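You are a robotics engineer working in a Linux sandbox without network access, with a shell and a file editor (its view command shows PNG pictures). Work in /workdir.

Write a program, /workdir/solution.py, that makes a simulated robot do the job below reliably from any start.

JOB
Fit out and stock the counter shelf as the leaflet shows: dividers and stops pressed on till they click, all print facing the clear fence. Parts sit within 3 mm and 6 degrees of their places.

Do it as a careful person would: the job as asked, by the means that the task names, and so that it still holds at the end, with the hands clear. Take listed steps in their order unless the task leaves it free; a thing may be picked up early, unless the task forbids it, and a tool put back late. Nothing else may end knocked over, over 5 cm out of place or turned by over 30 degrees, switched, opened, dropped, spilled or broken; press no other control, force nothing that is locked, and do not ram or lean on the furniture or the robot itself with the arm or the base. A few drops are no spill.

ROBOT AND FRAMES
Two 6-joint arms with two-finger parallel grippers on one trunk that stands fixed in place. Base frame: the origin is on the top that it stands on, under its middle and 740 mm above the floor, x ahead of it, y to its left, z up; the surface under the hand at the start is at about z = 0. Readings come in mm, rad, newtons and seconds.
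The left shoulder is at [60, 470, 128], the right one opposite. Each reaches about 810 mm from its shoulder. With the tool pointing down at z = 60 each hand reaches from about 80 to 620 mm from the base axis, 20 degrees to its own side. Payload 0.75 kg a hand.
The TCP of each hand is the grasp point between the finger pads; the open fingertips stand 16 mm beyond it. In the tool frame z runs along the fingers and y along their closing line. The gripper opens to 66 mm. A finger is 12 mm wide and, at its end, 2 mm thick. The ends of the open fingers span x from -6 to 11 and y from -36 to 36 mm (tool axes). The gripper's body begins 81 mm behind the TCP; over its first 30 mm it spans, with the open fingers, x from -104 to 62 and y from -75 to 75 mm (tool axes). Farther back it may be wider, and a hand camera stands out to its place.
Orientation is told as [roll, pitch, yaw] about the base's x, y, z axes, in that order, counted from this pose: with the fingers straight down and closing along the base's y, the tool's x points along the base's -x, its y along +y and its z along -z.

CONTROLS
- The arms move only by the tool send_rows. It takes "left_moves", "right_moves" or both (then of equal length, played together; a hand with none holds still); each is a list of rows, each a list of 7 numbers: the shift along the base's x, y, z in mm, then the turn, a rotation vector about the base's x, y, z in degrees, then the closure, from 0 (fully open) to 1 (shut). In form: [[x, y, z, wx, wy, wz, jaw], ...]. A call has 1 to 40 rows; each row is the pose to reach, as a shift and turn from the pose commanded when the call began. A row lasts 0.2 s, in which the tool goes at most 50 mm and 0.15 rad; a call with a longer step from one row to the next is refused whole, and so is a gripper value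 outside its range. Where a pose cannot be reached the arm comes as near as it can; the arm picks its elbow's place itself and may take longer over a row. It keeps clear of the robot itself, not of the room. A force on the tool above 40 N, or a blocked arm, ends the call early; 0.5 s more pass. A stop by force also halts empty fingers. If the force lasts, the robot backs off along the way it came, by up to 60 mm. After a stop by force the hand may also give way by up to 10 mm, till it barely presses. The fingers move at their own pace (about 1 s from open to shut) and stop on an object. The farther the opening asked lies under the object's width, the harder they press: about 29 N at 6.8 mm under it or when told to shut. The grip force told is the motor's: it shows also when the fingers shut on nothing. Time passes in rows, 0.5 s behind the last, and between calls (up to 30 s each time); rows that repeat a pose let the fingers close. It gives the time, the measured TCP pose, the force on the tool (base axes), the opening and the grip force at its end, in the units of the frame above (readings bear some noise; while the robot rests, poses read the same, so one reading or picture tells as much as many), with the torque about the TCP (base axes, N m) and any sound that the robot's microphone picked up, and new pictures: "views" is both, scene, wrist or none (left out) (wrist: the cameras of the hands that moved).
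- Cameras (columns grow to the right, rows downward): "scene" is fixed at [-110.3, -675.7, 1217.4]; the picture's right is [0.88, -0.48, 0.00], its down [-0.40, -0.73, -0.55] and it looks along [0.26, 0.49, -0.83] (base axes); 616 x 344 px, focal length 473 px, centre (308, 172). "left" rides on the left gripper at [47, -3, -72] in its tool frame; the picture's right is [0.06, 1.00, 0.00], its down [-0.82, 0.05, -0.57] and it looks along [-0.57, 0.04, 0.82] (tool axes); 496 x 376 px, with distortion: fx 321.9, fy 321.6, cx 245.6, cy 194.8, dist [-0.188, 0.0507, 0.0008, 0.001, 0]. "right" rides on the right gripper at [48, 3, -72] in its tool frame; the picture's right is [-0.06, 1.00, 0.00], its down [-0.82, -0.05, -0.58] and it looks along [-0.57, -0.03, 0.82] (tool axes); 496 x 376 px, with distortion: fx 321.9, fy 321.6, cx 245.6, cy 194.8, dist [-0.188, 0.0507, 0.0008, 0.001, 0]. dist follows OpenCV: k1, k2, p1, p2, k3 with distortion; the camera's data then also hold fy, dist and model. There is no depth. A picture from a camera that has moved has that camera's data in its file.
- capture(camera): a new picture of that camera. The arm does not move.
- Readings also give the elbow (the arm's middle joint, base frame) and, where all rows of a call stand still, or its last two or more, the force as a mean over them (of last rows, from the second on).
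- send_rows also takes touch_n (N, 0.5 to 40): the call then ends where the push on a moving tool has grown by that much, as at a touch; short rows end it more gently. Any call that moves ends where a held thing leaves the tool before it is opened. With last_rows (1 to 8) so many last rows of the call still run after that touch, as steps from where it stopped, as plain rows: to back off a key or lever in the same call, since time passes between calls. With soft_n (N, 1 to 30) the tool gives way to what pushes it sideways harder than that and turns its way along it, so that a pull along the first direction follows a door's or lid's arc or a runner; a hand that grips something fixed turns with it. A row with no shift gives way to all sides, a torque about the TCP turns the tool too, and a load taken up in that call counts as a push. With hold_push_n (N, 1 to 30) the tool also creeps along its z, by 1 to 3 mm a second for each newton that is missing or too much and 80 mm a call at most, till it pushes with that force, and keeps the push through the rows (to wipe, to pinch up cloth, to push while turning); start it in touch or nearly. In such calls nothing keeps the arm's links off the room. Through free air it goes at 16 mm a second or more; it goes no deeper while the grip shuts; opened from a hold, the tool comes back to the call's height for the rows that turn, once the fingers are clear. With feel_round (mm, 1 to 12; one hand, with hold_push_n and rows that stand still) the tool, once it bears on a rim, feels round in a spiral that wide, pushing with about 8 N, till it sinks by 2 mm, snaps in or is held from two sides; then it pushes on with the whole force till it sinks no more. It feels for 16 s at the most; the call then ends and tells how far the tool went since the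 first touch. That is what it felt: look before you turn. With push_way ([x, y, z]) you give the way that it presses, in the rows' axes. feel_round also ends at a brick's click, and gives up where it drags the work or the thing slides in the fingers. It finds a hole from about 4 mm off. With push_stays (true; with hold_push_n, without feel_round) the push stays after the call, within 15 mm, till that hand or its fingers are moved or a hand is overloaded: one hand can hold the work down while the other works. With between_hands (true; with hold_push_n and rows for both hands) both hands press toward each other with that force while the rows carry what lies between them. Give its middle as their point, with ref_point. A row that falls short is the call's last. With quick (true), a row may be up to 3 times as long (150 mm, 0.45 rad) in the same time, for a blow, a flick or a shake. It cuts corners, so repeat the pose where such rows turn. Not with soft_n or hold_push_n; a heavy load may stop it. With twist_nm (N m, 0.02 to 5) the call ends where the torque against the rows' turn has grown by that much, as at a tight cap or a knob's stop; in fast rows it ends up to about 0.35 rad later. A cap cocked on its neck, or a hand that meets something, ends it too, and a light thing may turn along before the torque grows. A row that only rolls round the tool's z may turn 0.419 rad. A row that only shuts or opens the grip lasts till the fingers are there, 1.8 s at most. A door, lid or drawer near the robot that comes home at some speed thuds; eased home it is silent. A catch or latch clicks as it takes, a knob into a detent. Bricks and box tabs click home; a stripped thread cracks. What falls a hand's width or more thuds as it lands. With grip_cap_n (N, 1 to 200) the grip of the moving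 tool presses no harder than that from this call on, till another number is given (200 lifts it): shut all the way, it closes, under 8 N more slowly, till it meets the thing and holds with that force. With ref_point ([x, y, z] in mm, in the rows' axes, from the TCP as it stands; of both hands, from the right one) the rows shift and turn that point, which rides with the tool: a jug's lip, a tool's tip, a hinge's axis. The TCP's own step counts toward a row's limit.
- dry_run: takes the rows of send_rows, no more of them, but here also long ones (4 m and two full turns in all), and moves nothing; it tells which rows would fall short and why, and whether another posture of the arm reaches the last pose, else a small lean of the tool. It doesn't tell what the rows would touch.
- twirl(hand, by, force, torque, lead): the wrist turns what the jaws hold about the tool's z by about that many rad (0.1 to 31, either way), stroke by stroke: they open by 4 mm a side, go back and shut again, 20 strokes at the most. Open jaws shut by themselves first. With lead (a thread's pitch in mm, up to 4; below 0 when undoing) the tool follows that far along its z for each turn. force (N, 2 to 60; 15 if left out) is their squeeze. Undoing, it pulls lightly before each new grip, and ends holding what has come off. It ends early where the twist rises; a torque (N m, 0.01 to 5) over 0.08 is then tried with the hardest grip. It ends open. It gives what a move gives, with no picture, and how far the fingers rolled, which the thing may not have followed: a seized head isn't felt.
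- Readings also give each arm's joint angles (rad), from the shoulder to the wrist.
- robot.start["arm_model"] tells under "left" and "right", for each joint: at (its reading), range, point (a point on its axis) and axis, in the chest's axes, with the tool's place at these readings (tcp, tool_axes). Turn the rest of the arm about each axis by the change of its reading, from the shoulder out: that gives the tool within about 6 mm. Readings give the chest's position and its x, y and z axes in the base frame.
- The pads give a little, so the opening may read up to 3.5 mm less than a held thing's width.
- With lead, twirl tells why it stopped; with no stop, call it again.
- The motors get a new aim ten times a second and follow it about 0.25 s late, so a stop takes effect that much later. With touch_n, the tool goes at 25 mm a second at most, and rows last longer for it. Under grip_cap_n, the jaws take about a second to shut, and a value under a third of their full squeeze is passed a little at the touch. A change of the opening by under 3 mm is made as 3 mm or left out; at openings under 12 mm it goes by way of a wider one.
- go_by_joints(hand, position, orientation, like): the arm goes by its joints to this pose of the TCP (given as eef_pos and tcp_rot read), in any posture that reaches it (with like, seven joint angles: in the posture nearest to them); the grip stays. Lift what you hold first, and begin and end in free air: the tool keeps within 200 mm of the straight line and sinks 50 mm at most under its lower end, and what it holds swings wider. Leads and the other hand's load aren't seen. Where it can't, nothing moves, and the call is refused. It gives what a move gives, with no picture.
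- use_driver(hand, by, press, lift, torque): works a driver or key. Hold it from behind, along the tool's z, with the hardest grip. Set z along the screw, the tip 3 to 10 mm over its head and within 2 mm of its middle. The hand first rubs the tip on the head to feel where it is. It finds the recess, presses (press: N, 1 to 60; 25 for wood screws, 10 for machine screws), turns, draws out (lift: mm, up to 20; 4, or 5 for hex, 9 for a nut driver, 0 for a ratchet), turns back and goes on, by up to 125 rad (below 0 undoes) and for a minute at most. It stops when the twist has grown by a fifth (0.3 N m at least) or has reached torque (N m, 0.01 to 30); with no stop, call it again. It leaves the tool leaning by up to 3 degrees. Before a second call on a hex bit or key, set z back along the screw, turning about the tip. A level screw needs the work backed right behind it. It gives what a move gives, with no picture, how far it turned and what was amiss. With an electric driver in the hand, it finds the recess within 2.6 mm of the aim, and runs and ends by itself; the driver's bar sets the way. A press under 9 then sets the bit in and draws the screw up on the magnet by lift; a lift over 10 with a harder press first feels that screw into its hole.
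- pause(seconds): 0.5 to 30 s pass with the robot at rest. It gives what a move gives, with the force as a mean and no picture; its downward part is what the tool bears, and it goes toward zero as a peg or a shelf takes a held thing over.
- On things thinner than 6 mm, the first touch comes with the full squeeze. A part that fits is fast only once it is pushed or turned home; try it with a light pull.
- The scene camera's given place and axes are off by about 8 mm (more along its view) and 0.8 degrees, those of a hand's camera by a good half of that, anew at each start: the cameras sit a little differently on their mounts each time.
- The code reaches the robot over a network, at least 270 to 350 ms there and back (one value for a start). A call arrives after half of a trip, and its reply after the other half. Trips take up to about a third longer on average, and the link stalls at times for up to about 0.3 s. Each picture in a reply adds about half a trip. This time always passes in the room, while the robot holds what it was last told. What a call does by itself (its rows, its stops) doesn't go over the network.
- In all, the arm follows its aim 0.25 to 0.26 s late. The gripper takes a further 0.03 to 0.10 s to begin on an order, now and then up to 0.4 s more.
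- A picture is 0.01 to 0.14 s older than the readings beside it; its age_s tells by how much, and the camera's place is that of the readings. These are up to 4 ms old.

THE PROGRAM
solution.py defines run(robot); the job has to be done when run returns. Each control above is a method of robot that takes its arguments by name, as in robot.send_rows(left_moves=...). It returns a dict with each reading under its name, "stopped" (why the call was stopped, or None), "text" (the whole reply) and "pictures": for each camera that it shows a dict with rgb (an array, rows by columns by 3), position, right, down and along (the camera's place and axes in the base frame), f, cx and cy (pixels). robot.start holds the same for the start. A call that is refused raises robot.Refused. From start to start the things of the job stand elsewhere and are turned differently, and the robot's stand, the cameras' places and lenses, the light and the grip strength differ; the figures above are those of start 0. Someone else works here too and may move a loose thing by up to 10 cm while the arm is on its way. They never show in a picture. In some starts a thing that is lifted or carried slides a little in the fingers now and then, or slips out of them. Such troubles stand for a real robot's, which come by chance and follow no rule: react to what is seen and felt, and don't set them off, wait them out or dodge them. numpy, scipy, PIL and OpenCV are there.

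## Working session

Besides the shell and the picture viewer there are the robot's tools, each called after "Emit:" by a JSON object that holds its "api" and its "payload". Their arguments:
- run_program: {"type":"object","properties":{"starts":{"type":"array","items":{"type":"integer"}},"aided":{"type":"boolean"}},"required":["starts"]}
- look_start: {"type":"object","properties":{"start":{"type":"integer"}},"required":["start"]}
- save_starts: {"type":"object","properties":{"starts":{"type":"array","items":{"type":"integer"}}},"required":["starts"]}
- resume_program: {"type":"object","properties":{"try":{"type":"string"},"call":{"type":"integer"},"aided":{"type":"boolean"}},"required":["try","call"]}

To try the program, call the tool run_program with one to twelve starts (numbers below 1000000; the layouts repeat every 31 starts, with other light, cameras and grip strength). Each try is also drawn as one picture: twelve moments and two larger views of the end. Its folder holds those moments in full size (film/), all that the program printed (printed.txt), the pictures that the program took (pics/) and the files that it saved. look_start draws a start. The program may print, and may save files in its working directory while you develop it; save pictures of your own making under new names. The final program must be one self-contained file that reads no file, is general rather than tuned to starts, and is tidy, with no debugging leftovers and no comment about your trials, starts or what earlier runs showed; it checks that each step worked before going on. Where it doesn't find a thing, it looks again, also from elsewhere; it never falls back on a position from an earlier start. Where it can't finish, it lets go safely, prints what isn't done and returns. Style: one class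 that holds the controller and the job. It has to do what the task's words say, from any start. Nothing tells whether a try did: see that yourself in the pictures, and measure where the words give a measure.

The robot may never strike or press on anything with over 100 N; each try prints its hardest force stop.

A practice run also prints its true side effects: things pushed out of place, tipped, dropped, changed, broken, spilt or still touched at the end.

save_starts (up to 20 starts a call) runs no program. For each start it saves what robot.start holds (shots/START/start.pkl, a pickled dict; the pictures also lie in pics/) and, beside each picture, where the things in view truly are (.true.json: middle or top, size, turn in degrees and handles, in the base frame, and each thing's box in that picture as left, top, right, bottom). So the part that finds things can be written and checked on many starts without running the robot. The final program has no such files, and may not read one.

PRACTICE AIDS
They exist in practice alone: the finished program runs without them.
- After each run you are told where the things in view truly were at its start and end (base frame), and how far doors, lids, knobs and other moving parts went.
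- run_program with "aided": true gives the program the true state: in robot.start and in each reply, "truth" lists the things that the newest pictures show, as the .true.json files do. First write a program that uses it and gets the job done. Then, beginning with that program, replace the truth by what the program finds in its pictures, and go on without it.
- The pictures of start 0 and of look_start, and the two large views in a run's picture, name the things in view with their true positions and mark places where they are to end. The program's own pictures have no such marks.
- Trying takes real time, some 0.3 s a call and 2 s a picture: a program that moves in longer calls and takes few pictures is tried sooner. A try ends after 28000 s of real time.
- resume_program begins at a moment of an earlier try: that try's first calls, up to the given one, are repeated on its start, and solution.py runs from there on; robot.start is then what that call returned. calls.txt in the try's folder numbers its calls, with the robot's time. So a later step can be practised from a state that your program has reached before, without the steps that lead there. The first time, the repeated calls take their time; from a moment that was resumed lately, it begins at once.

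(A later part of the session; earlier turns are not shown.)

```bash
cd /workdir; ls; wc -l src/*.py; cat src/f_job.py
```

```text
acc.py
base.py
build.py
bundle.py
data.py
dev
dig.sh
dry_d.pkl
e.py
e1.py
e2.py
e3.py
e4.py
e5.py
e6.py
e7.py
e8.py
e9.py
ed.py
faces.pkl
fing.pkl
h1.py
h2.py
meas.pkl
mk.sh
mont.py
o0.txt
o1.txt
off.py
p1.pkl
p1.py
p2.pkl
panels.pkl
pf.pkl
pf2.pkl
pics
pk.py
q1.py
q2.py
q3.py
q4.py
q5.py
q6.py
q7.py
r1.py
r10.py
r11.py
r2.py
r3.py
r4.py
r5.py
r6.py
r7.py
r8.py
r9.py
runs
s1.py
s2.py
s3.py
s4.py
s5.py
s6.py
s7.py
shelf_fit.py
shelfposes.pkl
shots
solution.py
src
src_027
src_034
src_035
src_040
src_048
src_052
start0
t1.py
t10.py
t11.py
t12.py
t13.py
t14.py
t15.py
t16.py
t17.py
t18.py
t19.py
t2.py
t20.py
t21.py
t22.py
t23.py
t24.py
t25.py
t26.py
t27.py
t28.py
t29.py
t3.py
t30.py
t31.py
t32.py
t33.py
t34.py
t35.py
t36.py
t37.py
t4.py
t5.py
t6.py
t7.py
t8.py
t9.py
tr.py
track.pkl
u1.py
u2.py
u3.py
u4.py
u5.py
v
var1.py
view.py
vis.py
vis0.py
w1.py
w2.py
w3.py
w4.py
w5.py
x1.py
x2.py
x3.py
x4.py
x5.py
y1.py
y2.py
y3.py
y4.py
z1.py
z2.py
z3.py
z4.py
z5.py
z6.py
z7.py
z8.py
   235 src/a_geom.py
   158 src/b_shapes.py
   205 src/c_vision.py
   214 src/c_wsearch.py
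   131 src/c_xhunt.py
   188 src/d_paths.py
   263 src/d_plan.py
   399 src/e_control.py
   532 src/f_job.py
  2325 total

    # ------------------------------------------------------------ planning

    def doubt(self, hand, T):
        """The added cost of a tool pose near those at which something has gone wrong or had to be set down."""
        return DOUBT * sum(other is hand and norm(difference(T, at) * POSE_WEIGHTS) < 30 for other, at in self.setbacks)

    def holds(self, thing, poses, grasps, rise=RISE, hands=None, releasing=False):
        """The holds (hand, grasp, pose on the shelf) in which a hand can come down at these poses, easiest first."""
        solids, found, tight = np.array(self.solids(thing)), [], 0
        for grasp, hand, T in itertools.product(grasps, hands or self.hands, poses):
            q = reaching_joints(hand.arm, T @ grasp.pose, grasp.width + RELEASE if releasing else grasp.opening, solids, rise)
            if q is not None and (not cramped(hand.arm, q) or (tight < 16 and self.permits(hand, q))):
                found.append(Record(hand=hand, grasp=grasp, seat=inverse(self.shelf.pose) @ T,
                                    cost=grasp.cost + strain(q) + self.doubt(hand, T @ grasp.pose)))
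                tight += cramped(hand.arm, q)
        return by_cost(found)

    def beginnings(self, thing, grasps=grasps_at):
        T = self.pose_of(thing)
        held = [Record(hand=hand, grasp=hand.grasp, cost=0.0) for hand in self.hands if hand.held is thing]
        return held or self.holds(thing, [T], grasps(thing.kind, T))

    def endings(self, thing, seat):
        kind, rise = thing.kind, HOLDS[thing.kind].hover
        goals = [self.shelf.pose @ seat @ way for way in EITHER_WAY[:2 - (kind in PRINTED)]]
        found = [hold for hand in self.hands if hand.held is thing and fit_to_insert(kind, hand.grasp)
                 for hold in self.holds(thing, goals, [hand.grasp], rise, [hand], True)]
        grasps = [grasp for grasp in STANDING_GRASPS[kind] if fit_to_insert(kind, grasp)]
        return by_cost(found + self.holds(thing, goals, grasps, rise, None, True))

    def bare_spots(self, thing, rest, gap):
        """Poses on the bare table at which the thing can be in this rest, with this gap to all others."""
        cells = plan_cells((60, -540), (560, 330), 0, 6)
        bare = cv2.morphologyEx(np.uint8(bare_table(self.views, cells) > .55), cv2.MORPH_CLOSE, np.ones((3, 3)))
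        room = 6 * cv2.distanceTransform(np.pad(bare, 1), cv2.DIST_L2, 3)[1:-1, 1:-1]
        spots = cells[::5, ::5][room[::5, ::5] > 12 + .6 * norm(SHAPES[thing.kind].high[:2])]
        solids = np.array(self.solids() if gap > 50 else self.solids(thing))
        for spot in sorted(spots, key=lambda spot: norm(spot[:2] - (280, 0))):
            for degrees in range(0, 360, 30):
                T = on_table(*spot[:2], degrees) @ rest
                if clearance(solids_of(thing.kind, T), solids, gap + 1) > gap:
                    yield T

    def relay(self, thing, firsts, takers, cost, gap=18):
        """The way to a spot on the table where one of the takers (holds), if any are named, can take the thing up."""
        solids = np.array(self.solids(thing))

        def serves(hold, T, room):
            q = reaching_joints(hold.hand.arm, T @ hold.grasp.pose, hold.grasp.opening, solids, room=room)
            return q is not None and not (cramped(hold.hand.arm, q) or strain(q) or self.doubt(hold.hand, T @ hold.grasp.pose))

        if firsts and not (takers and thing.kind in PANELS):
            for T in itertools.islice(self.bare_spots(thing, firsts[0].grasp.rest, gap), 900):
                rest = next((taker.grasp.cost + taker.cost for taker in takers[:8] if serves(taker, T, 8)), None)
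                for first in firsts[:8] if rest is not None or not takers else ():
                    if serves(first, T, 6):
                        return make_way(thing, cost + first.cost + (rest or 0), first, spot=T)
        return make_way(thing)

    def meetings(self, thing, giver, taker):
        return (T for T in meeting_poses(thing.kind, giver, taker, np.array(self.solids(thing)))
                if not self.doubt(giver.hand, T @ giver.grasp.pose))

    def passing(self, thing, firsts, lasts, limit):
        """The cheapest way from one hand to the other that costs less than the limit."""
        pairs = [(first, last) for first, last in itertools.product(firsts, lasts)
                 if first.hand is not last.hand and DETOUR + first.cost + last.cost < limit]
        pairs.sort(key=lambda pair: pair[0].cost + pair[1].cost)
        for first, last in itertools.islice((pair for pair in pairs[:40000] if can_share(*pair)), 30):
            if next(self.meetings(thing, first, last), None) is not None:
                return make_way(thing, DETOUR + first.cost + last.cost, first, last)
        return make_way(thing)

    def best_way(self, thing, firsts, lasts):
        """The cheapest way from a first hold to a last: direct, by a spot on the table, or from hand to hand."""
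        way = cheapest(make_way(thing, first.cost + last.cost, first, last)
                       for first, last in itertools.product(firsts, lasts)
                       if first.hand is last.hand and first.grasp is last.grasp)
        if firsts and stands(firsts[0].grasp.rest) and DETOUR + firsts[0].cost + lasts[0].cost < way.cost:
            way = cheapest([way, self.relay(thing, firsts, lasts, DETOUR)])
        return cheapest([way, self.passing(thing, [first for first in firsts if first.grasp.square], lasts, way.cost)])

    def detours(self, thing, firsts, lasts):
        """Ways that only prepare the next step: for the other hand to take the thing, or to make room round it."""
        T = self.pose_of(thing)
        if firsts:
            other = self.other(firsts[0].hand)
            takers = [Record(hand=other, grasp=grasp, cost=grasp.cost, seat=None)
                      for grasp in grasps_at(thing.kind, firsts[0].grasp.rest)]
            yield self.relay(thing, firsts, takers, HARD + lasts[0].cost)
            backs = [last for last in lasts if last.hand is not other][:60]
            way = self.passing(thing, firsts[:120], [t for t in takers if any(can_share(t, last) for last in backs)], np.inf)
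            yield make_way(thing, way.cost + HARD + lasts[0].cost, way.first, way.last)
        if any(hand.held for hand in self.hands):
            return
        for blocker in self.things:
            if blocker is not thing and blocker.kind in PLACES and blocker.base is None and not blocker.lost:
                if norm(blocker.pose[:2, 3] - T[:2, 3]) < 240:
                    blocker.lost = True
                    cost = self.best_way(thing, self.beginnings(thing), lasts).cost
                    blocker.lost = False
                    if cost < HARD:
                        yield self.relay(blocker, self.beginnings(blocker), [], 1.5 * DETOUR + cost, 75)
        if not firsts:
            yield self.relay(thing, self.beginnings(thing, skewed_grasps), lasts, HARD)

    def next_of(self, kind):
        """The parts of this kind that come next: one in a hand, else any that sit badly, else all loose ones."""
        loose = [thing for thing in self.things if thing.kind == kind and not thing.lost and not thing.home]
        held = [hand.held for hand in self.hands if hand.held]
        return held or [thing for thing in loose if lowest(solids_of(kind, self.pose_of(thing))) > DECK - 6] or loose

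    def plan(self, kind):
        """The best next move for a part of this kind, beginning with the seat that is hardest to reach."""
        things = self.next_of(kind)
        require(things, f'a {kind} was not found')
        require(not self.shelf.lost, 'the shelf was not found')
        if way := self.shelf_shift():
            return way
        if things[0].kind not in self.lacking():
            return self.way_aside(things[0])
        kind = things[0].kind
        if not things[0].print_known:
            self.read_print(things[0])
        choices = [lasts for seat in self.free_seats(kind) if (lasts := self.endings(things[0], seat))]
        require(choices, f'no hand reaches the place of the {kind}')
        lasts = min(choices, key=lambda lasts: (lasts[0].cost > DETOUR, len(lasts)))
        way, starts = make_way(None), sorted(((thing, self.beginnings(thing)) for thing in things), key=lambda s: -len(s[1]))
        for thing, firsts in starts:
            if way.cost > DETOUR + lasts[0].cost:
                way = cheapest([way, self.best_way(thing, firsts, lasts)])
        if way.cost > HARD + lasts[0].cost:
            way = cheapest([way, *self.detours(*starts[0], lasts)])
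        if way.first is None and things[0].base is None:
            self.lose(things[CHANCE.integers(len(things))])
        require(way.first, f'there is no way to bring the {kind} to its place')
        return way

    def way_aside(self, thing):
        """The way for a held thing to a free spot on the table or, for a panel, back into its holder if it can."""
        firsts = self.beginnings(thing)
        for way in EITHER_WAY if thing.kind in PANELS else ():
            rack = self.holder.pose @ RACKED[thing.kind] @ way
            if cheapest(self.holds(thing, [rack], [firsts[0].grasp], RISE, [firsts[0].hand], True)).cost < DOUBT:
                return make_way(thing, 0.0, firsts[0], spot=rack)
        way = cheapest(self.relay(thing, firsts, [], 1 / gap, gap) for gap in (75, 18))
        require(way.first, f'there is no room to set the {thing.kind} down')
        return way

    def seats_cost(self, shelf):
        """How hard the hardest of the free seats is to reach with the shelf at this pose."""
        solids = np.array([*self.fixtures, *shelf @ self.shape_of(self.shelf).solids])

        def cost_of(kind, seat):
            cost = 2 * HARD
            for grasp, hand in itertools.product(STANDING_GRASPS[kind], self.hands):
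                if grasp.cost < cost and fit_to_insert(kind, grasp):
                    q = reaching_joints(hand.arm, shelf @ seat @ grasp.pose, grasp.width + RELEASE, solids, HOLDS[kind].hover)
                    cost = cost if q is None else min(cost, grasp.cost + strain(q))
            return cost

        return max(cost_of(kind, seat) for kind in PLACES for seat in self.free_seats(kind))

    def shelf_shift(self):
        """The way to slide the shelf a little, held by a rail, if one of its seats is all but out of reach."""
        if any(hand.held for hand in self.hands) or any(thing.home for thing in self.things) or self.unslid[2:]:
            return None
        cost, solids = self.seats_cost(self.shelf.pose), np.array(self.solids(self.shelf))
        spots = [[*self.unslid, self.shelf.pose][0] @ shift(*apply(about('z', degrees), (part * SHELF_LEEWAY, 0, 0)))
                 for part in (1, .75, .5) for degrees in range(0, 360, 20) if cost > HARD / 2]
        way = cheapest(make_way(None, self.seats_cost(spot), spot=spot) for spot in spots
                       if clearance(spot @ self.shape_of(self.shelf).solids, solids) > 8)
        for hold in self.beginnings(self.shelf) if way.cost < cost - DOUBT else ():
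            if reaching_joints(hold.hand.arm, way.spot @ hold.grasp.pose, hold.grasp.opening, solids) is not None:
                return make_way(self.shelf, way.cost, hold, spot=way.spot)
        return None

    # ------------------------------------------------------------ handling

    def grips(self, hand):
        return max(1.0, hand.grasp.width - 6) < hand.opening < hand.grasp.width + (4 if hand.grasp.square else 14)

    def close_on(self, hand, thing, grasp):
        """Takes the open fingers to the thing, shuts them on it and tells its pose in the hand."""
        goal = self.pose_of(thing) @ grasp.pose
        require(self.glide(hand, goal, 8) and norm(hand.force) < 22, f'the way to the {thing.kind} is blocked')
        self.settle(hand, goal, within=FAIR)
        T, hand.grasp = self.pose_of(thing), grasp
        in_hand = inverse(self.pose_of(hand)) @ T
        self.set_opening(hand, 0, grip_cap_n=GRIPS.get(thing.kind, 200))
        self.send(hand, [hand.aim] * 2)
        if not self.grips(hand):
            self.set_opening(hand, grasp.opening)
            require(False, f'the fingers missed the {thing.kind}')
        return pinched(in_hand, grasp) if grasp.square else in_hand

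    def carry(self, hand, thing, in_hand):
        hand.held, hand.grasp, thing.base, thing.pose = thing, held_grasp(hand.grasp, in_hand), hand, in_hand

    def let_go(self, hand, way):
        """Opens the fingers a little and draws them back by this shift."""
        hand.held = None
        self.relax(hand)
        self.set_opening(hand, hand.grasp.width + RELEASE if hand.grasp.square else hand.grasp.opening)
        self.glide(hand, shift(*way) @ self.pose_of(hand))

    def approach(self, hand, goal, height):
        """Begins an attempt at this tool pose: the other hand makes room, and this one comes to that height over it."""
        self.attempt = hand, goal
        self.park(self.other(hand))
        require(self.travel(hand, drawn_up(goal, height)), f'the {hand.name} hand has not got through')

    def take_hold(self, hand, thing, grasp):
        """Comes over the thing, looks at it from there till two looks agree, and grasps it."""
        self.approach(hand, self.pose_of(thing) @ grasp.pose, RISE)
        self.set_opening(hand, grasp.opening)
        self.expect(self.capture(hand), thing)
        for _ in range(3):
            goal = self.pose_of(thing) @ grasp.pose
            require(self.glide(hand, drawn_up(goal, .7 * RISE)), f'the {thing.kind} is out of reach')
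            self.settle(hand, drawn_up(goal, .7 * RISE), within=FAIR)
            self.expect(self.capture(hand), thing)
            if norm(apply(self.pose_of(thing) @ grasp.pose, TIP) - apply(goal, TIP)) < 4:
< truncated lines 382-414 >
...)[len(views) > 1:]:
            if self.refit(views, thing, IN_HAND * (scale, 1, scale, 1, scale, 1), tries):
                break
        hand.grasp = held_grasp(hand.grasp, thing.pose)

    def hand_over(self, giver, hold):
        thing, taker, grasp = giver.held, hold.hand, hold.grasp
        meeting = next(self.meetings(thing, Record(hand=giver, grasp=giver.grasp), hold), None)
        require(meeting is not None, f'the hands cannot meet at the {thing.kind}')
        self.approach(giver, meeting @ giver.grasp.pose, 0)
        self.look_at_load(giver, [self.capture(giver)])
        self.look_at_panel(giver)
        self.set_opening(taker, grasp.opening)
        spread = PANEL_EDGE_ON if thing.kind in PANELS else IN_OTHER_HAND
        for move, back in ((self.travel, 1.5 * RISE), (self.glide, .8 * RISE)):
            require(move(taker, self.pose_of(thing) @ grasp.pose @ shift(z=-back)), f'no path to the held {thing.kind}')
            require(self.refit([self.capture(taker)], thing, spread, 14), f'the held {thing.kind} is not seen')
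        self.carry(taker, thing, self.close_on(taker, thing, grasp))
        self.let_go(giver, -RISE * self.pose_of(giver)[:3, 2])
        self.park(giver)

    def set_down(self, hand, spot):
        thing = hand.held
        self.approach(hand, spot @ inverse(thing.pose), RISE)
        self.look_at_load(hand, [self.capture(hand)])
        for height in (6, -2):
            self.glide(hand, shift(z=height) @ spot @ inverse(thing.pose), 8)
        self.put(thing, shift(*(self.pose_of(thing) - spot)[:2, 3]) @ spot, None)
        self.let_go(hand, UP * RISE)
        self.setbacks.append(self.attempt)

    # ------------------------------------------------------------ fitting

    def over(self, hand, seat, height):
        """The tool's pose that holds its load this high over the seat."""
        return self.shelf.pose @ shift(z=height) @ seat @ inverse(hand.held.pose)

    def height_over(self, thing, seat):
        return (inverse(self.shelf.pose @ seat) @ self.pose_of(thing))[2, 3]

    def call_witness(self, hand, target, axis, earlier=()):
        """A view by the other hand along this axis of the load, also of the shelf if it can, unlike the earlier ones."""
        thing, T, shelf = hand.held, self.pose_of(hand.held), self.shape_of(self.shelf)
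        round_load, round_shelf, load = self.solids(thing), self.solids(self.shelf), SHAPES[thing.kind]
        lower_part = shape_from(load.rows[load.points[:, 2] < 92], load.solids)

        def worth(view):
            in_line = .1 + abs(T[:3, axis] @ unit(view.pose[:3, 3] - target))
            return (in_line ** 2 * view_worth(view, lower_part, T, round_load) * (100 + apart(view, earlier))
                    * (.2 + view_worth(view, shelf, self.shelf.pose, round_shelf)) ** .5)

        return self.look_at(target, worth)

    def call_witnesses(self, hand, seat, earlier):
        """Views of the load over its seat: onto its face and, as the tall header may lean, first along that."""
        axes, target = (0, 1) if hand.held.kind == 'header' else (1,), apply(self.shelf.pose @ seat, 15 * UP)
        return [view for axis in axes if (view := self.call_witness(hand, target, axis, earlier))]

    def look_at_panel(self, hand):
        """Measures a held panel face on, by the other hand: it sags and slides, and its own hand sees only its edge."""
        thing = hand.held
        middle = apply(self.pose_of(thing), SHAPES[thing.kind].middle)
        if thing.kind in PANELS and (witness := self.call_witness(hand, middle, 1)):
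            self.register(witness, self.shelf)
            self.refit([witness], thing, PANEL_IN_HAND, 40)
            hand.grasp = held_grasp(hand.grasp, thing.pose)

    def measure(self, hand, witnesses):
        """Corrects the poses of the shelf and of the hand's load by its own view and those of any witnesses."""
        own, items = self.capture(hand), (hand.held, self.shelf)
        if len(visible_samples(own, self.shape_of(self.shelf), self.shelf.pose, self.solids(self.shelf))) > 80:
            self.expect(own, self.shelf)
        elif witnesses and self.register(witnesses[-1], hand.held):
            self.expect(witnesses[-1], self.shelf)
        witnesses = [view for view in witnesses if self.register(view, self.shelf)]
        self.look_at_load(hand, [own, *witnesses])
        if witnesses:
            bodies = [Record(shape=self.shape_of(item), pose=self.pose_of(item), guess=self.pose_of(item), spread=spread,
                             blockers=self.solids(item)) for item, spread in zip(items, (IN_HAND, NEAR_GUESS))]
            fit_together(own, witnesses, bodies, self.pose_of(hand) @ shift(*TIP), FREE)
            for item, body in zip(items, bodies):
                self.put(item, body.pose, item.base)

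    def press(self, hand, seat, force, sway=0.0):
        """Pushes the load straight down on its seat with this force; the wrist can sway it round a circle meanwhile."""
        q = solve_joints(hand.arm, self.over(hand, seat, self.height_over(hand.held, seat)), hand.q)
        q = hand.q if q is None else q
        J = jacobian_at(hand.arm, q, hand.held.pose[:3, 3])
        aim = q + hand.lead - J[2] * force / 1000 / STIFFNESS
        circle = [sway * np.array([np.cos(t), np.sin(t)]) for t in np.linspace(0, 2 * np.pi, 11) if sway]
        swayed = [aim + np.r_[0, 0, 0, np.linalg.lstsq(J[:2, 3:5], point, rcond=.1)[0], 0] for point in circle]
        self.send(hand, [aim, *swayed, aim, aim])

    def enter(self, hand, seat, end):
        """Lowers the load into its place, feeling round for it. False if it stays on the rim.

        A panel can go in by the corner at one end first; that is then slid to the end of the slot.
        """
        thing, entry = hand.held, HOLDS[hand.held.kind].entry
        first, inside = tipped(thing.kind, seat, end, 4), entry - 3.5 - 4 * abs(end)
        self.glide(hand, self.over(hand, first, entry + 3), 6)
        self.settle(hand, self.over(hand, first, entry + 3), apply(thing.pose, (end * SHAPES[thing.kind].high[0], 0, 0)))
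        self.glide(hand, self.over(hand, first, inside - .5), 3)
        for sway in (0, 2, 3.5):
            if self.height_over(thing, first) > inside:
                self.press(hand, first, 7, sway)
        entered = self.clicked or self.height_over(thing, first) < inside
        if entered and end:
            self.glide(hand, self.over(hand, tipped(thing.kind, seat, end, -3), inside), 3)
            self.glide(hand, self.over(hand, seat @ shift(2 * end), entry - 9), 3)
        return entered

    def push_home(self, hand, seat, witnesses):
        """Presses harder and harder till the load clicks; one that has no catch is lowered till it stands."""
        if hand.held.kind in CLICKING:
            for force in (10, 16, 21, 26, 31, 36, 42, 48):
                if not self.clicked and hand.force[2] < 30:
                    self.press(hand, seat, force, 1.0 * (force > 30))
            return self.clicked
        for height in (*range(HOLDS[hand.held.kind].entry - 10, 3, -6), -2):
            if self.height_over(hand.held, seat) < height + 10:
                self.glide(hand, self.over(hand, seat, height), 4)
        self.measure(hand, [self.capture(view.hand) for view in witnesses[:1]])
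        if hand.held.kind in PACK_SIZES and self.height_over(hand.held, seat) < 4:
            self.settle(hand, self.over(hand, seat, -.7), hand.held.pose[:3, 3], STANDING)
        return self.in_place(hand.held, seat)

    def in_place(self, thing, seat):
        T, (a, b, _) = inverse(self.shelf.pose @ seat) @ self.pose_of(thing), SHAPES[thing.kind].high
        return (norm(T[:2, 3]) < (2.4 if thing.kind in PACK_SIZES else 4.5) and norm(turn_vector(T)) < .085
                and apply(T, rectangle(0, 0, a, b, 0))[:, 2].max() < (2.5 if thing.kind in CLICKING else 6))

    def sits_right(self, thing, seat, views):
        """Measures a part that has been let go on the shelf, and tells whether it's in its place."""
        self.put(thing, self.pose_of(thing), None)
        views = [view for view in views if view and self.register(view, self.shelf)]
        if views and not self.refit(views, thing, ON_SHELF):
            self.lose(thing)
            return False
        self.put(thing, self.pose_of(thing), self.shelf)
        thing.lost = False
        return self.in_place(thing, seat)

    def insert(self, hand, seat):
        thing, hold = hand.held, HOLDS[hand.held.kind]
        self.approach(hand, self.over(hand, seat, 0), hold.hover)
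        self.measure(hand, [])
        self.look_at_panel(hand)
        if thing.kind in PACK_SIZES:
            self.glide(hand, self.over(hand, seat, hold.hover - 8))
            self.settle(hand, self.over(hand, seat, hold.hover - 8), thing.pose[:3, 3], FAIR)
        require(self.glide(hand, self.over(hand, seat, hold.entry + 9), 8), f'the place of the {thing.kind} is blocked')
        witnesses, self.clicked = [], False
        for end, aside in PANEL_TRIES if thing.kind in PANELS else [(0, 0)] * 6:
            witnesses, aim = self.call_witnesses(hand, seat, witnesses), seat @ shift(y=aside)
            self.measure(hand, witnesses)
            if self.enter(hand, aim, end) and self.push_home(hand, aim, witnesses):
                break
            self.relax(hand)
            self.glide(hand, self.over(hand, seat, hold.entry + 7), 6)
        else:
            require(False, f'the {thing.kind} does not go home')
        left_at = inverse(self.shelf.pose) @ self.pose_of(thing)
        thing.base, thing.pose = self.shelf, shift(*(left_at - seat)[:2, 3]) @ seat if thing.kind in PACK_SIZES else seat
        self.let_go(hand, UP * RISE)
        thing.home = self.clicked or self.sits_right(thing, seat, [self.capture(each) for each in self.hands
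                                                                   if each is hand or witnesses])
        require(thing.home, f'the {thing.kind} does not sit right')

    def review(self):
        """Looks over the printed parts, or over all if a catch was heard to let go."""
        popped, self.popped = self.popped, False
        for thing in self.things:
            if thing.home and (popped or thing.kind in PRINTED):
                seat = min((place @ way for place in PLACES[thing.kind] for way in EITHER_WAY),
                           key=lambda T: norm(T - thing.pose))
                T, views = thing.pose, []
                for _ in range(2):
                    views.append(self.view_of(thing, views))
                    thing.base, thing.pose = self.shelf, T
                    if self.sits_right(thing, seat, views):
                        break
                else:
                    thing.home = False

    # ------------------------------------------------------------ the job

    def free_seats(self, kind):
        taken = [thing.pose[0, 3] for thing in self.things if thing.kind == kind and thing.home]
        return [seat for seat in PLACES[kind] if all(abs(seat[0, 3] - x) > 10 for x in taken)]

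    def lacking(self):
        """The kinds of part that the first unfinished step of the leaflet still lacks."""
        return next(filter(None, ([kind for kind in step if self.free_seats(kind)] for step in STEPS)), [])

    def pick_cost(self, kind):
        return cheapest(hold for thing in self.next_of(kind) if thing.kind == kind for hold in self.beginnings(thing)).cost

    def advance(self, kind):
        """Brings one part to its place, or a step nearer to that."""
        way = self.plan(kind)
        hand, thing = way.first.hand, way.thing
        if thing is self.shelf:
            return self.slide_shelf(hand, way.first.grasp, way.spot)
        if hand.held is None:
            self.pick_up(hand, thing, way.first.grasp)
        if way.spot is not None:
            return self.set_down(hand, way.spot)
        if way.last.hand is not hand:
            self.hand_over(hand, way.last)
        return way.last.seat is None or self.insert(way.last.hand, way.last.seat)

    def back_off(self):
        """After a trouble: notes what has left the fingers, and lifts the hands clear."""
        self.setbacks += [self.attempt] if self.attempt else []
        for hand in self.hands:
            if hand.held and not self.grips(hand):
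                self.lose(hand.held)
                hand.held = None
            elif hand.held:
                hand.held.pose = inverse(hand.grasp.pose)
            if lowest(self.pose_of(hand) @ hand_solids(hand)) < FLOOR:
                self.relax(hand)
                self.glide(hand, shift(z=RISE) @ self.pose_of(hand))

    def recover(self):
        """Backs off and looks for what is lost."""
        self.back_off()
        if any(thing.lost for thing in self.things if thing.kind in PANELS) and not self.inspect(self.holder):
            self.lose(self.holder)
        for thing in self.things:
            if thing.lost and (thing.kind not in PLACES or thing.kind in self.lacking()):
                self.search_again(thing)

    def fit_next(self):
        self.attempt, kinds = None, self.lacking()
        self.advance(min(kinds, key=self.pick_cost) if kinds[1:] else kinds[0])
        if self.popped or (kinds[0] in PRINTED and not any(self.free_seats(kind) for kind in kinds)):
            self.review()

    def put_down(self, hand):
        """Frees the hand of its load: at a good spot, or else where it is, once it has been lowered till it touches."""
        for _ in range(3):
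            if hand.held and not self.succeeds(lambda: self.set_down(hand, self.way_aside(hand.held).spot)):
                self.succeeds(self.back_off)
        if hand.held:
            height = lowest(self.pose_of(hand) @ hand_solids(hand))
            self.glide(hand, shift(z=-height) @ self.pose_of(hand), 5, touch_n=8)
            self.put(hand.held, self.pose_of(hand.held), None)
            self.let_go(hand, UP * RISE)

    def succeeds(self, action):
        try:
            action()
        except (RuntimeError, self.robot.Refused) as trouble:
            print(f'Trouble: {trouble}.')
            return False
        return True

    def work(self):
        patience, fitted = PATIENCE * self.succeeds(self.survey), 0
        while patience > 0 and self.lacking():
            patience -= 1
            if not self.succeeds(self.fit_next):
                self.succeeds(self.recover)
            if (count := sum(thing.home for thing in self.things)) > fitted:
                patience, fitted = PATIENCE, count
        for hand in self.hands:
            self.succeeds(lambda hand=hand: self.put_down(hand))
            self.succeeds(lambda hand=hand: self.park(hand))
        undone = [f'{count} x {kind}' for kind in PLACES if (count := len(self.free_seats(kind)))]
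        print(f'Not done: {", ".join(undone)}.' if undone else 'The shelf is fitted out and stocked.')


def run(robot):
    ShelfFitter(robot).work()
```

```bash
cd /workdir; cat src/e_control.py
```

```text
# ---------------------------------------------------------------- the controller and the job

class ShelfFitter:
    def __init__(self, robot):
        self.robot, self.hands, self.clicked, self.popped, self.unslid = robot, [], False, False, []
        for name in HANDS:
            model = make_arm(robot.start['arm_model'][name], np.array(robot.start['chest position']))
            self.hands.append(Record(name=name, model=model, arm=model, errors=np.zeros(12), jaw=0.0,
                                     lead=np.zeros(6), held=None, grasp=None))
        self.read(robot.start)
        for hand in self.hands:
            hand.aim, hand.sight = hand.q.copy(), make_view(robot.start['pictures'][hand.name])
            hand.camera = inverse(self.pose_of(hand)) @ hand.sight.pose
        self.body = TRUNK + [solid(shift(*hand.model.points[1][:2]), (-a, -a, 0), (a, a, top))
                             for hand in self.hands for a, top in ((72, 12), (48, 165))]
        self.fixtures, self.views = self.body + UNSEEN_TABLE, []
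        self.permitted, self.attempt, self.setbacks = {}, None, []
        self.shelf, self.holder = make_thing('shelf'), make_thing('holder')
        self.things = [self.shelf, self.holder,
                       *[make_thing(kind, self.holder, T) for kind, T in RACKED.items()],
                       *[make_thing(kind) for kind in (*PACK_SIZES, *CLICKING) for _ in PLACES[kind]]]

    # ------------------------------------------------------------ where things are

    def other(self, hand):
        return self.hands[hand is self.hands[0]]

    def pose_of(self, item):
        """The pose of a hand's tool or of a thing."""
        if item is None:
            return np.eye(4)
        return forward(item.arm, item.q)[0] if hasattr(item, 'arm') else self.pose_of(item.base) @ item.pose

    def put(self, thing, T, base):
        thing.base, thing.pose = base, rigid(inverse(self.pose_of(base)) @ T)

    def lose(self, thing):
        self.put(thing, self.pose_of(thing), None)
        thing.lost, thing.home, thing.searches, thing.trail = True, False, 0, [thing.pose, *thing.trail[:1]]

    def shape_of(self, thing):
        """The thing's shape with all that it carries."""
        shape = SHAPES[thing.kind]
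        for part in self.things:
            if part.base is thing:
                shape = joined(shape, SHAPES[part.kind], part.pose)
        return shape

    def solids(self, *but):
        """The fixtures and all things whose place is known, but for these and what they carry."""
        unknown = [*but, *[thing for thing in self.things if thing.lost]]
        return self.fixtures + [box for thing in self.things
                                if not any(item is thing or item is thing.base for item in unknown)
                                for box in solids_of(thing.kind, self.pose_of(thing))]

    def solids_of_arm(self, hand):
        return arm_solids(hand.arm, hand.q, hand.opening)

    def floor(self):
        """The height that a travelling hand keeps: above all things whose place is unknown."""
        return max([FLOOR] + [self.shape_of(thing).high[2] + 12 for thing in self.things if thing.lost])

    # ------------------------------------------------------------ moving

    def read(self, reply):
        self.reply = reply
        self.clicked |= 'snap' in str(reply.get('heard'))
        self.popped |= 'pop' in str(reply.get('heard'))
        for hand in self.hands:
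            R = Rotation.from_euler('xyz', reply[f'{hand.name}_tcp_rot']).as_matrix()
            q = np.array(reply[f'{hand.name}_joint angles'])[JOINTS]
            T, J, _ = forward(hand.model, q)
            error = difference(pose(R, reply[f'{hand.name}_eef_pos']) @ DOWN, T) * POSE_WEIGHTS
            J = J * POSE_WEIGHTS[:, None]
            hand.q = q + np.linalg.solve(J.T @ J + 25 * np.eye(6), J.T @ error)
            hand.opening = reply[f'{hand.name}_opening']
            hand.force = np.array(reply[f'{hand.name}_contact_force'])

    def send(self, hand, aims, **options):
        """Commands these joint angles in turn. False if the arm was stopped."""
        aims = [np.r_[min(aim[0], WIDEST_SWING + .003), aim[1:]] for aim in aims]
        aims = [q for a, b in zip([hand.aim, *aims], aims) for q in spaced(hand.model, [a, b], 46)]
        for first in range(0, len(aims), 40):
            rows = rows_to(hand.model, hand.aim, aims[first:first + 40], hand.jaw)
            self.read(self.robot.send_rows(**{f'{hand.name}_moves': rows}, **options))
            hand.aim = aims[first + len(rows) - 1]
            if self.reply['stopped'] or ('out of reach' in self.reply['text'] and np.abs(hand.aim - hand.q).max() > .1):
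                hand.aim = hand.q.copy()
                return False
        return True

    def permits(self, hand, q):
        """Whether the robot lets the arm come down into this posture, with a little to spare."""
        way = [raised(hand.arm, q, height, pull) for height, pull in ((60, -30), (30, 3), (14, 3), (-3, 3))]
        if any(waypoint is None for waypoint in way):
            return False
        key = hand.name, *q.round(2)
        if key not in self.permitted:
            rows = rows_to(hand.model, hand.aim, [*spaced(hand.model, [hand.q, way[0]], 90), *way[1:]], hand.jaw)
            short = self.robot.dry_run(**{f'{hand.name}_moves': rows})['text'].split('(')[0]
            self.permitted[key] = not any(f' {len(rows) - back}' in short for back in range(3))
        return self.permitted[key]

    def follow(self, hand, waypoints, pace=40.0, **options):
        """Leads the joints along the waypoints, pace mm a row, with each aim ahead by the joint's dead band."""
        start, lead, aims = hand.q, hand.lead, []
        hand.aim, path = start + lead, spaced(hand.model, [start, *waypoints], pace)
        for before, q in zip([start, *path], path):
            lead = np.clip(lead + 8 * (q - before), -DEAD_BAND, DEAD_BAND)
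            aims.append(q + lead)
        done = self.send(hand, aims + aims[-1:], **options)
        slack = np.clip(hand.aim - hand.q, -.8 * DEAD_BAND, .8 * DEAD_BAND)
        stuck = (np.abs(hand.q - start) < .002) & (np.abs(path - start).max() < .3)
        hand.lead = np.where(stuck, slack, lead) if done else np.zeros(6)
        return done

    def glide(self, hand, goal, pace=12.0, **options):
        """Takes the tool to the goal in a straight line."""
        line = straight_line(hand.arm, hand.q, goal)
        return line is not None and self.follow(hand, line, pace, **options)

    def settle(self, hand, goal, point=TIP, within=FINE):
        """Trims the joints till the point, given in the tool's frame, lies at its goal. The wrist does most."""
        for _ in range(8):
            error = difference(goal @ shift(*point), self.pose_of(hand) @ shift(*point)) / within
            if np.abs(error).max() < 1:
                return True
            J = jacobian_at(hand.arm, hand.q, point) / np.array(within)[:, None]
            step = np.linalg.solve(J.T @ J + np.diag(1 / TRIM ** 2), J.T @ error)
            against = (step * hand.lead < 0) & (np.abs(step) < .35 * DEAD_BAND)
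            step = np.linalg.solve(J.T @ J + np.diag(1 / TRIM ** 2 + 1e9 * against), J.T @ error)
            if not self.follow(hand, [hand.q + step], 12) or norm(hand.force) > 14:
                return False
        return False

    def relax(self, hand):
        """Ends the push of a hand that bears on something."""
        self.send(hand, [hand.q + hand.lead])

    def set_opening(self, hand, opening, **options):
        if abs(hand.jaw - (1 - opening / FULL_OPENING)) > .005:
            hand.jaw = float(1 - opening / FULL_OPENING)
            self.send(hand, [hand.aim] * 2, **options)

    def travel(self, hand, goal):
        """Takes the hand round all obstacles to the goal, a pose or joint angles."""
        q = goal if goal.ndim == 1 else natural_joints(hand.arm, goal)
        solids = self.solids(hand) + self.solids_of_arm(self.other(hand))
        route = None if q is None else find_route(hand.arm, hand_solids(hand), hand.q, q, solids, self.floor())
        return route is not None and self.follow(hand, route)

    def park(self, hand):
        T = tool_pose((330, SIDE[hand.name] * 520, 330), 0)
        return norm(self.pose_of(hand)[:3, 3] - T[:3, 3]) < 40 or self.travel(hand, T)

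    # ------------------------------------------------------------ looking

    def capture(self, hand):
        view = make_view(self.robot.capture(camera=hand.name)['pictures'][hand.name])
        view.hand, view.q, view.others = hand, hand.q.copy(), self.solids_of_arm(self.other(hand))
        view.pose = self.pose_of(hand) @ hand.camera
        view.covered = finger_cover(view, self.pose_of(hand), hand.opening)
        return view

    def find_fingers(self, hand):
        """Measures where the open fingers stand before the hand's camera, by their outline alone."""
        view, T = self.capture(hand), self.pose_of(hand)
        view.rgb = np.maximum(view.rgb, np.uint8(min(1.5 * np.median(view.rgb[view.covered].max(1)), 70)))
        hand.sight.covered, view.covered = view.covered, np.zeros_like(view.covered)
        fit = best_fit([view], finger_edges(hand.opening), T, T, (7, 5, 9, .006, .006, .006), 30, WIDE)
        if fit.score > .7:
            hand.camera = inverse(fit.pose) @ T @ hand.camera
            hand.arm = corrected_arm(hand, hand.errors)
        return fit.score > .7

    def look_from(self, hand, poses):
        """A view from the first of these tool poses that the hand gets to, or None."""
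        for T in poses:
            if self.travel(hand, T):
                return self.capture(hand)
        return None

    def look_at(self, target, worth):
        """A view of the target by an empty hand, from where a picture would have the greatest worth; or None."""
        options = []
        for hand in self.hands:
            if hand.held is None:
                busy = self.solids_of_arm(self.other(hand)) if self.other(hand).held else []
                solids, gripper = np.array(self.solids() + busy), gripper_solids(FULL_OPENING)
                for azimuth, (elevation, distance) in OUTLOOKS:
                    q = natural_joints(hand.arm, looking_pose(hand, target, distance, azimuth, elevation))
                    room = None if q is None else arm_room(hand.arm, gripper, q, solids)
                    if room and room.gap > 35 and room.height > self.floor() - 10:
                        view = Record(**{**vars(hand.sight), 'pose': room.pose @ hand.camera, 'others': busy})
                        options.append((worth(view), hand, q))
        for value, hand, q in sorted(options, key=lambda option: -option[0])[:8]:
            if self.other(hand).held is None:
                self.park(self.other(hand))
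            if value > 0 and self.travel(hand, q):
                self.set_opening(hand, FULL_OPENING)
                return self.capture(hand)
        return None

    def refit(self, views, thing, spread, tries=8):
        """Corrects the thing's pose by the views. False if they don't show it near there."""
        T, shape = self.pose_of(thing), self.shape_of(thing)
        held = any(thing.base is hand for hand in self.hands)
        level = shift(*apply(T, SHAPES[thing.kind].middle)) @ about('z', heading(T))
        frame = self.pose_of(thing.base) @ shift(*TIP) if held else level
        guesses = [T] if thing.print_known else [T, *look_alikes(thing.kind, T)]
        fit = max((best_fit(views, shape, guess, frame, spread, tries, WIDE, self.solids(thing)) for guess in guesses),
                  key=lambda fit: fit.score)
        seen = fit.score > LEAST_SCORE and fit.count > 15
        if seen:
            self.put(thing, fit.pose, thing.base)
        return seen

    def register(self, view, thing):
        """Corrects the view's pose by a thing. False if it doesn't show the thing."""
        T = self.pose_of(thing)
        fit = best_fit([view], self.shape_of(thing), T, view.pose, 1.5 * TRUE_VIEW, 6, WIDE, self.solids(thing))
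        seen = fit.score > LEAST_SCORE and fit.count > (100 if thing is self.shelf else 40)
        if seen:
            view.pose = T @ inverse(fit.pose) @ view.pose
        return seen

    def sweep(self, hand, stations):
        """Views of the table from stations given as radius and azimuth about the shoulder, and the hand's roll."""
        views, side = [], SIDE[hand.name]
        for radius, azimuth, roll in stations:
            place = apply(on_table(*hand.model.points[1][:2], -side * azimuth), (radius, 0, 305))
            views.append(self.look_from(hand, [tool_pose(place, -side * (azimuth + roll))]))
        self.park(hand)
        return [view for view in views if view]

    # ------------------------------------------------------------ taking stock

    def survey(self):
        """Calibrates the hands and looks over the table."""
        for hand in self.hands:
            self.park(hand)
        for hand in self.hands:
            for yaw in (0, -60, 60):
                if self.travel(hand, tool_pose((300, SIDE[hand.name] * 400, 320), yaw * SIDE[hand.name])):
                    if self.find_fingers(hand):
                        break
            views = self.sweep(hand, SURVEY)
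            hand.table = table_tint(views)
            self.views += views
        if not self.calibrate():
            self.survey_again()
            require(self.calibrate(), 'the shelf was not found')
        self.fixtures = self.body + find_leaflets(self.views) + find_racks(self.views)
        self.find_lost(self.views)
        if any(thing.lost for thing in self.things):
            self.survey_again()
            self.find_lost(self.views)

    def survey_again(self):
        for hand in self.hands:
            self.park(self.other(hand))
            self.views += self.sweep(hand, SECOND_SURVEY)

    def calibrate(self):
        """Finds the shelf and, from how the cameras see it, the errors of both arms."""
        shape, trials = SHAPES['shelf'], []
        for _, place in likely_places('shelf', self.views, 1):
            for view, way in itertools.product(best_views(self.views, shape, place, [], 3), EITHER_WAY):
                trials.append((best_fit([view], shape, place @ way, view.pose, ROUGH_VIEW, 10, WIDE).score, place @ way))
        if not trials or max(score for score, _ in trials) < .55:
            return False
        shelf = max(trials, key=lambda trial: trial[0])[1]
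        for hand in self.hands:
            middle = shelf[:3, 3] + UP * DECK
            x, y, _ = middle - hand.model.points[1]
            for azimuth, elevation, distance in SHELF_VIEWS:
                azimuth = np.degrees(np.arctan2(y, x)) - SIDE[hand.name] * azimuth
                view = self.look_from(hand, [looking_pose(hand, middle, distance + more, azimuth, elevation - more / 8)
                                             for more in (0, 60, 130, 200)])
                self.views += [view] if view else []
            self.park(hand)
        sightings = {}
        for count, tries, spread in ((3, 12, ROUGH_VIEW), (6, 5, ROUGH_VIEW / 3), (14, 1, ROUGH_VIEW / 6)):
            for hand in self.hands:
                for view in best_views([v for v in self.views if v.hand is hand], shape, shelf, [], count):
                    if id(view) not in sightings:
                        fit = best_fit([view], shape, shelf, view.pose, spread, tries, WIDE[2 * (tries == 1):])
                        fit = fit_shape([view], shape, fit.pose, fit.pose, FREE, (3, 2))
                        if fit.score > .55 and fit.count > 300:
                            sightings[id(view)] = make_sighting(view, fit)
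            if not sightings:
                return False
            errors, shelf, _ = fit_errors(self.hands, list(sightings.values()), shelf)
            for hand, own in zip(self.hands, errors):
                hand.errors, hand.arm = own, corrected_arm(hand, own)
            for view in self.views:
                view.pose = forward(view.hand.arm, view.q)[0] @ view.hand.camera
        self.shelf.pose, self.shelf.lost = shelf, False
        return all(sum(s.hand is hand for s in sightings.values()) >= 3 for hand in self.hands)

    def accept(self, thing, T):
        """Gives a lost thing this pose if a close look bears that out."""
        thing.pose, thing.lost, thing.print_known = T, False, thing.kind not in PRINTED
        thing.lost = not self.inspect(thing)
        return not thing.lost

    def find_lost(self, views):
        """Places the lost things where the views suggest them on the table."""
        for kind in SEARCHES:
            alike = [thing for thing in self.things if thing.kind == kind]
            lost = [thing for thing in alike if thing.lost]
            for fit in search(kind, self.shape_of(lost[0]), views, 2 * len(alike) + 1, self.solids()) if lost else []:
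                taken = kind in PLACES and clearance(solids_of(kind, fit.pose), self.solids()) < -4
                if lost and fit.score > .25 and not taken and self.accept(lost[-1], fit.pose):
                    lost.pop()

    def view_of(self, thing, earlier=()):
        """A close view of the thing, from elsewhere than the earlier ones; or None."""
        T, shape, blockers = self.pose_of(thing), self.shape_of(thing), self.solids(thing)
        return self.look_at(apply(T, shape.middle), lambda view: view_worth(view, shape, T, blockers) * apart(view, earlier))

    def inspect(self, thing):
        """Takes a close look at the thing. False if it isn't there."""
        view = self.view_of(thing)
        return view is not None and self.refit([view], thing, spread_at(thing.kind, self.pose_of(thing)))

    def views_round(self, spot):
        """Three views from above that together show most of what lies round the spot."""
        (cells, odds), views = cells_round(spot, 36), []
        cells, shown, solids = cells + 15 * UP, np.zeros(len(cells)), self.solids()

        def showing(view):
            return in_sight(view, cells) & ~hidden(view.pose[:3, 3], cells, solids + view.others)

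        def worth(view):
            steep = -view.pose[2, 2] / norm(view.pose[:3, 3] - spot) ** .5
            return showing(view) @ (odds * .6 ** shown) * apart(view, views) * steep

        while len(views) < 3 and (view := self.look_at(spot, worth)):
            self.shelf.lost or self.register(view, self.shelf)
            views.append(view)
            shown += showing(view)
        return views

    def search_again(self, thing):
        """Looks for a lost thing: round where it was last, then farther along and off its way, and all over the table."""
        thing.searches += 1
        if not thing.trail or thing.searches % 4 == 3:
            for hand in self.hands:
                self.park(hand)
            return self.find_lost([view for hand in self.hands if hand.held is None
                                   for view in self.sweep(hand, SURVEY + SECOND_SURVEY)])
        last, first = [apply(T, SHAPES[thing.kind].middle) * (1, 1, 0) for T in (thing.trail[0], thing.trail[-1])]
        back = min(1, 30 / (1 + norm(first - last))) if thing.searches == 1 else CHANCE.random()
        spot = last + back * (first - last) + CHANCE.normal(size=3) * (40, 40, 0) * (thing.searches - 1) ** .5
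        views = self.views_round(spot)
        known = [(SHAPES[other.kind], self.pose_of(other), self.solids(other)) for other in self.things
                 if not other.lost and not getattr(other.base, 'lost', False)]
        fits = hunt(thing.kind, self.shape_of(thing), views, spot, known, self.solids()) if views else []
        guesses = [fit for fit in fits[:2] if fit.score > (.2 if SHAPES[thing.kind].colour else .5)]
        if thing.kind in PANELS:
            slots = self.holder.pose @ RACKED[thing.kind], self.shelf.pose @ PLACES[thing.kind][0]
            guesses += [Record(pose=shift(z=4) @ T, score=.5) for T in slots if norm(T[:3, 3] - last) < 90]
        return any(self.accept(thing, nearest_alike(thing.kind, guess.pose, thing.trail[0]))
                   for guess in sorted(guesses, key=lambda guess: -guess.score))

    def read_print(self, thing):
        """Looks at the thing's faces till it is sure of its front and its top, and turns its pose to suit."""
        kind, T, blockers, views = thing.kind, self.pose_of(thing), self.solids(thing), []

        def worth(view):
            way = view.pose[:3, 3] - apply(T, SHAPES[kind].middle)
            shown = len(face_points(view, kind, T, np.sign(way @ T[:3, 1]), blockers))
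            return shown * abs(way @ T[:3, 1]) * apart(view, views) / norm(way) ** 1.5

        for least_front, least_upright in ((.4, .1), (.4, .1), (.3, .05), (.1, 0)):
            views.append(self.look_at(apply(T, SHAPES[kind].high * (0, 0, .6)), worth))
            require(views[-1], f'the faces of the {kind} cannot be seen')
            self.expect(views[-1], thing)
            T = self.pose_of(thing)
            front = print_evidence(views, kind, T, blockers)
            upright = upright_evidence(views, kind, T, blockers) if kind in PACK_SIZES else 1
            if abs(front) > least_front and abs(upright) >= least_upright:
                self.put(thing, spun(kind, spun(kind, T, 'z', 180 * (front < 0)), 'y', 180 * (upright < -.05)), thing.base)
                thing.print_known = True
                return
        raise RuntimeError(f'the print on the {kind} cannot be made out')

    def expect(self, view, thing):
        """Corrects the pose of a thing that stands on the table, or of what it stands in; else that is lost."""
        whole = thing.base if thing.base is self.holder or thing.home else thing
        spread = PANEL_EDGE_ON if whole.kind in PANELS else spread_at(whole.kind, self.pose_of(whole))
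        if not self.refit([view], whole, spread):
            self.lose(whole)
        require(not whole.lost, f'the {whole.kind} is not where it was')
        if whole is self.holder and SHAPES[thing.kind].colour:
            self.refit([view], thing, PANEL_EDGE_ON, 12)
```

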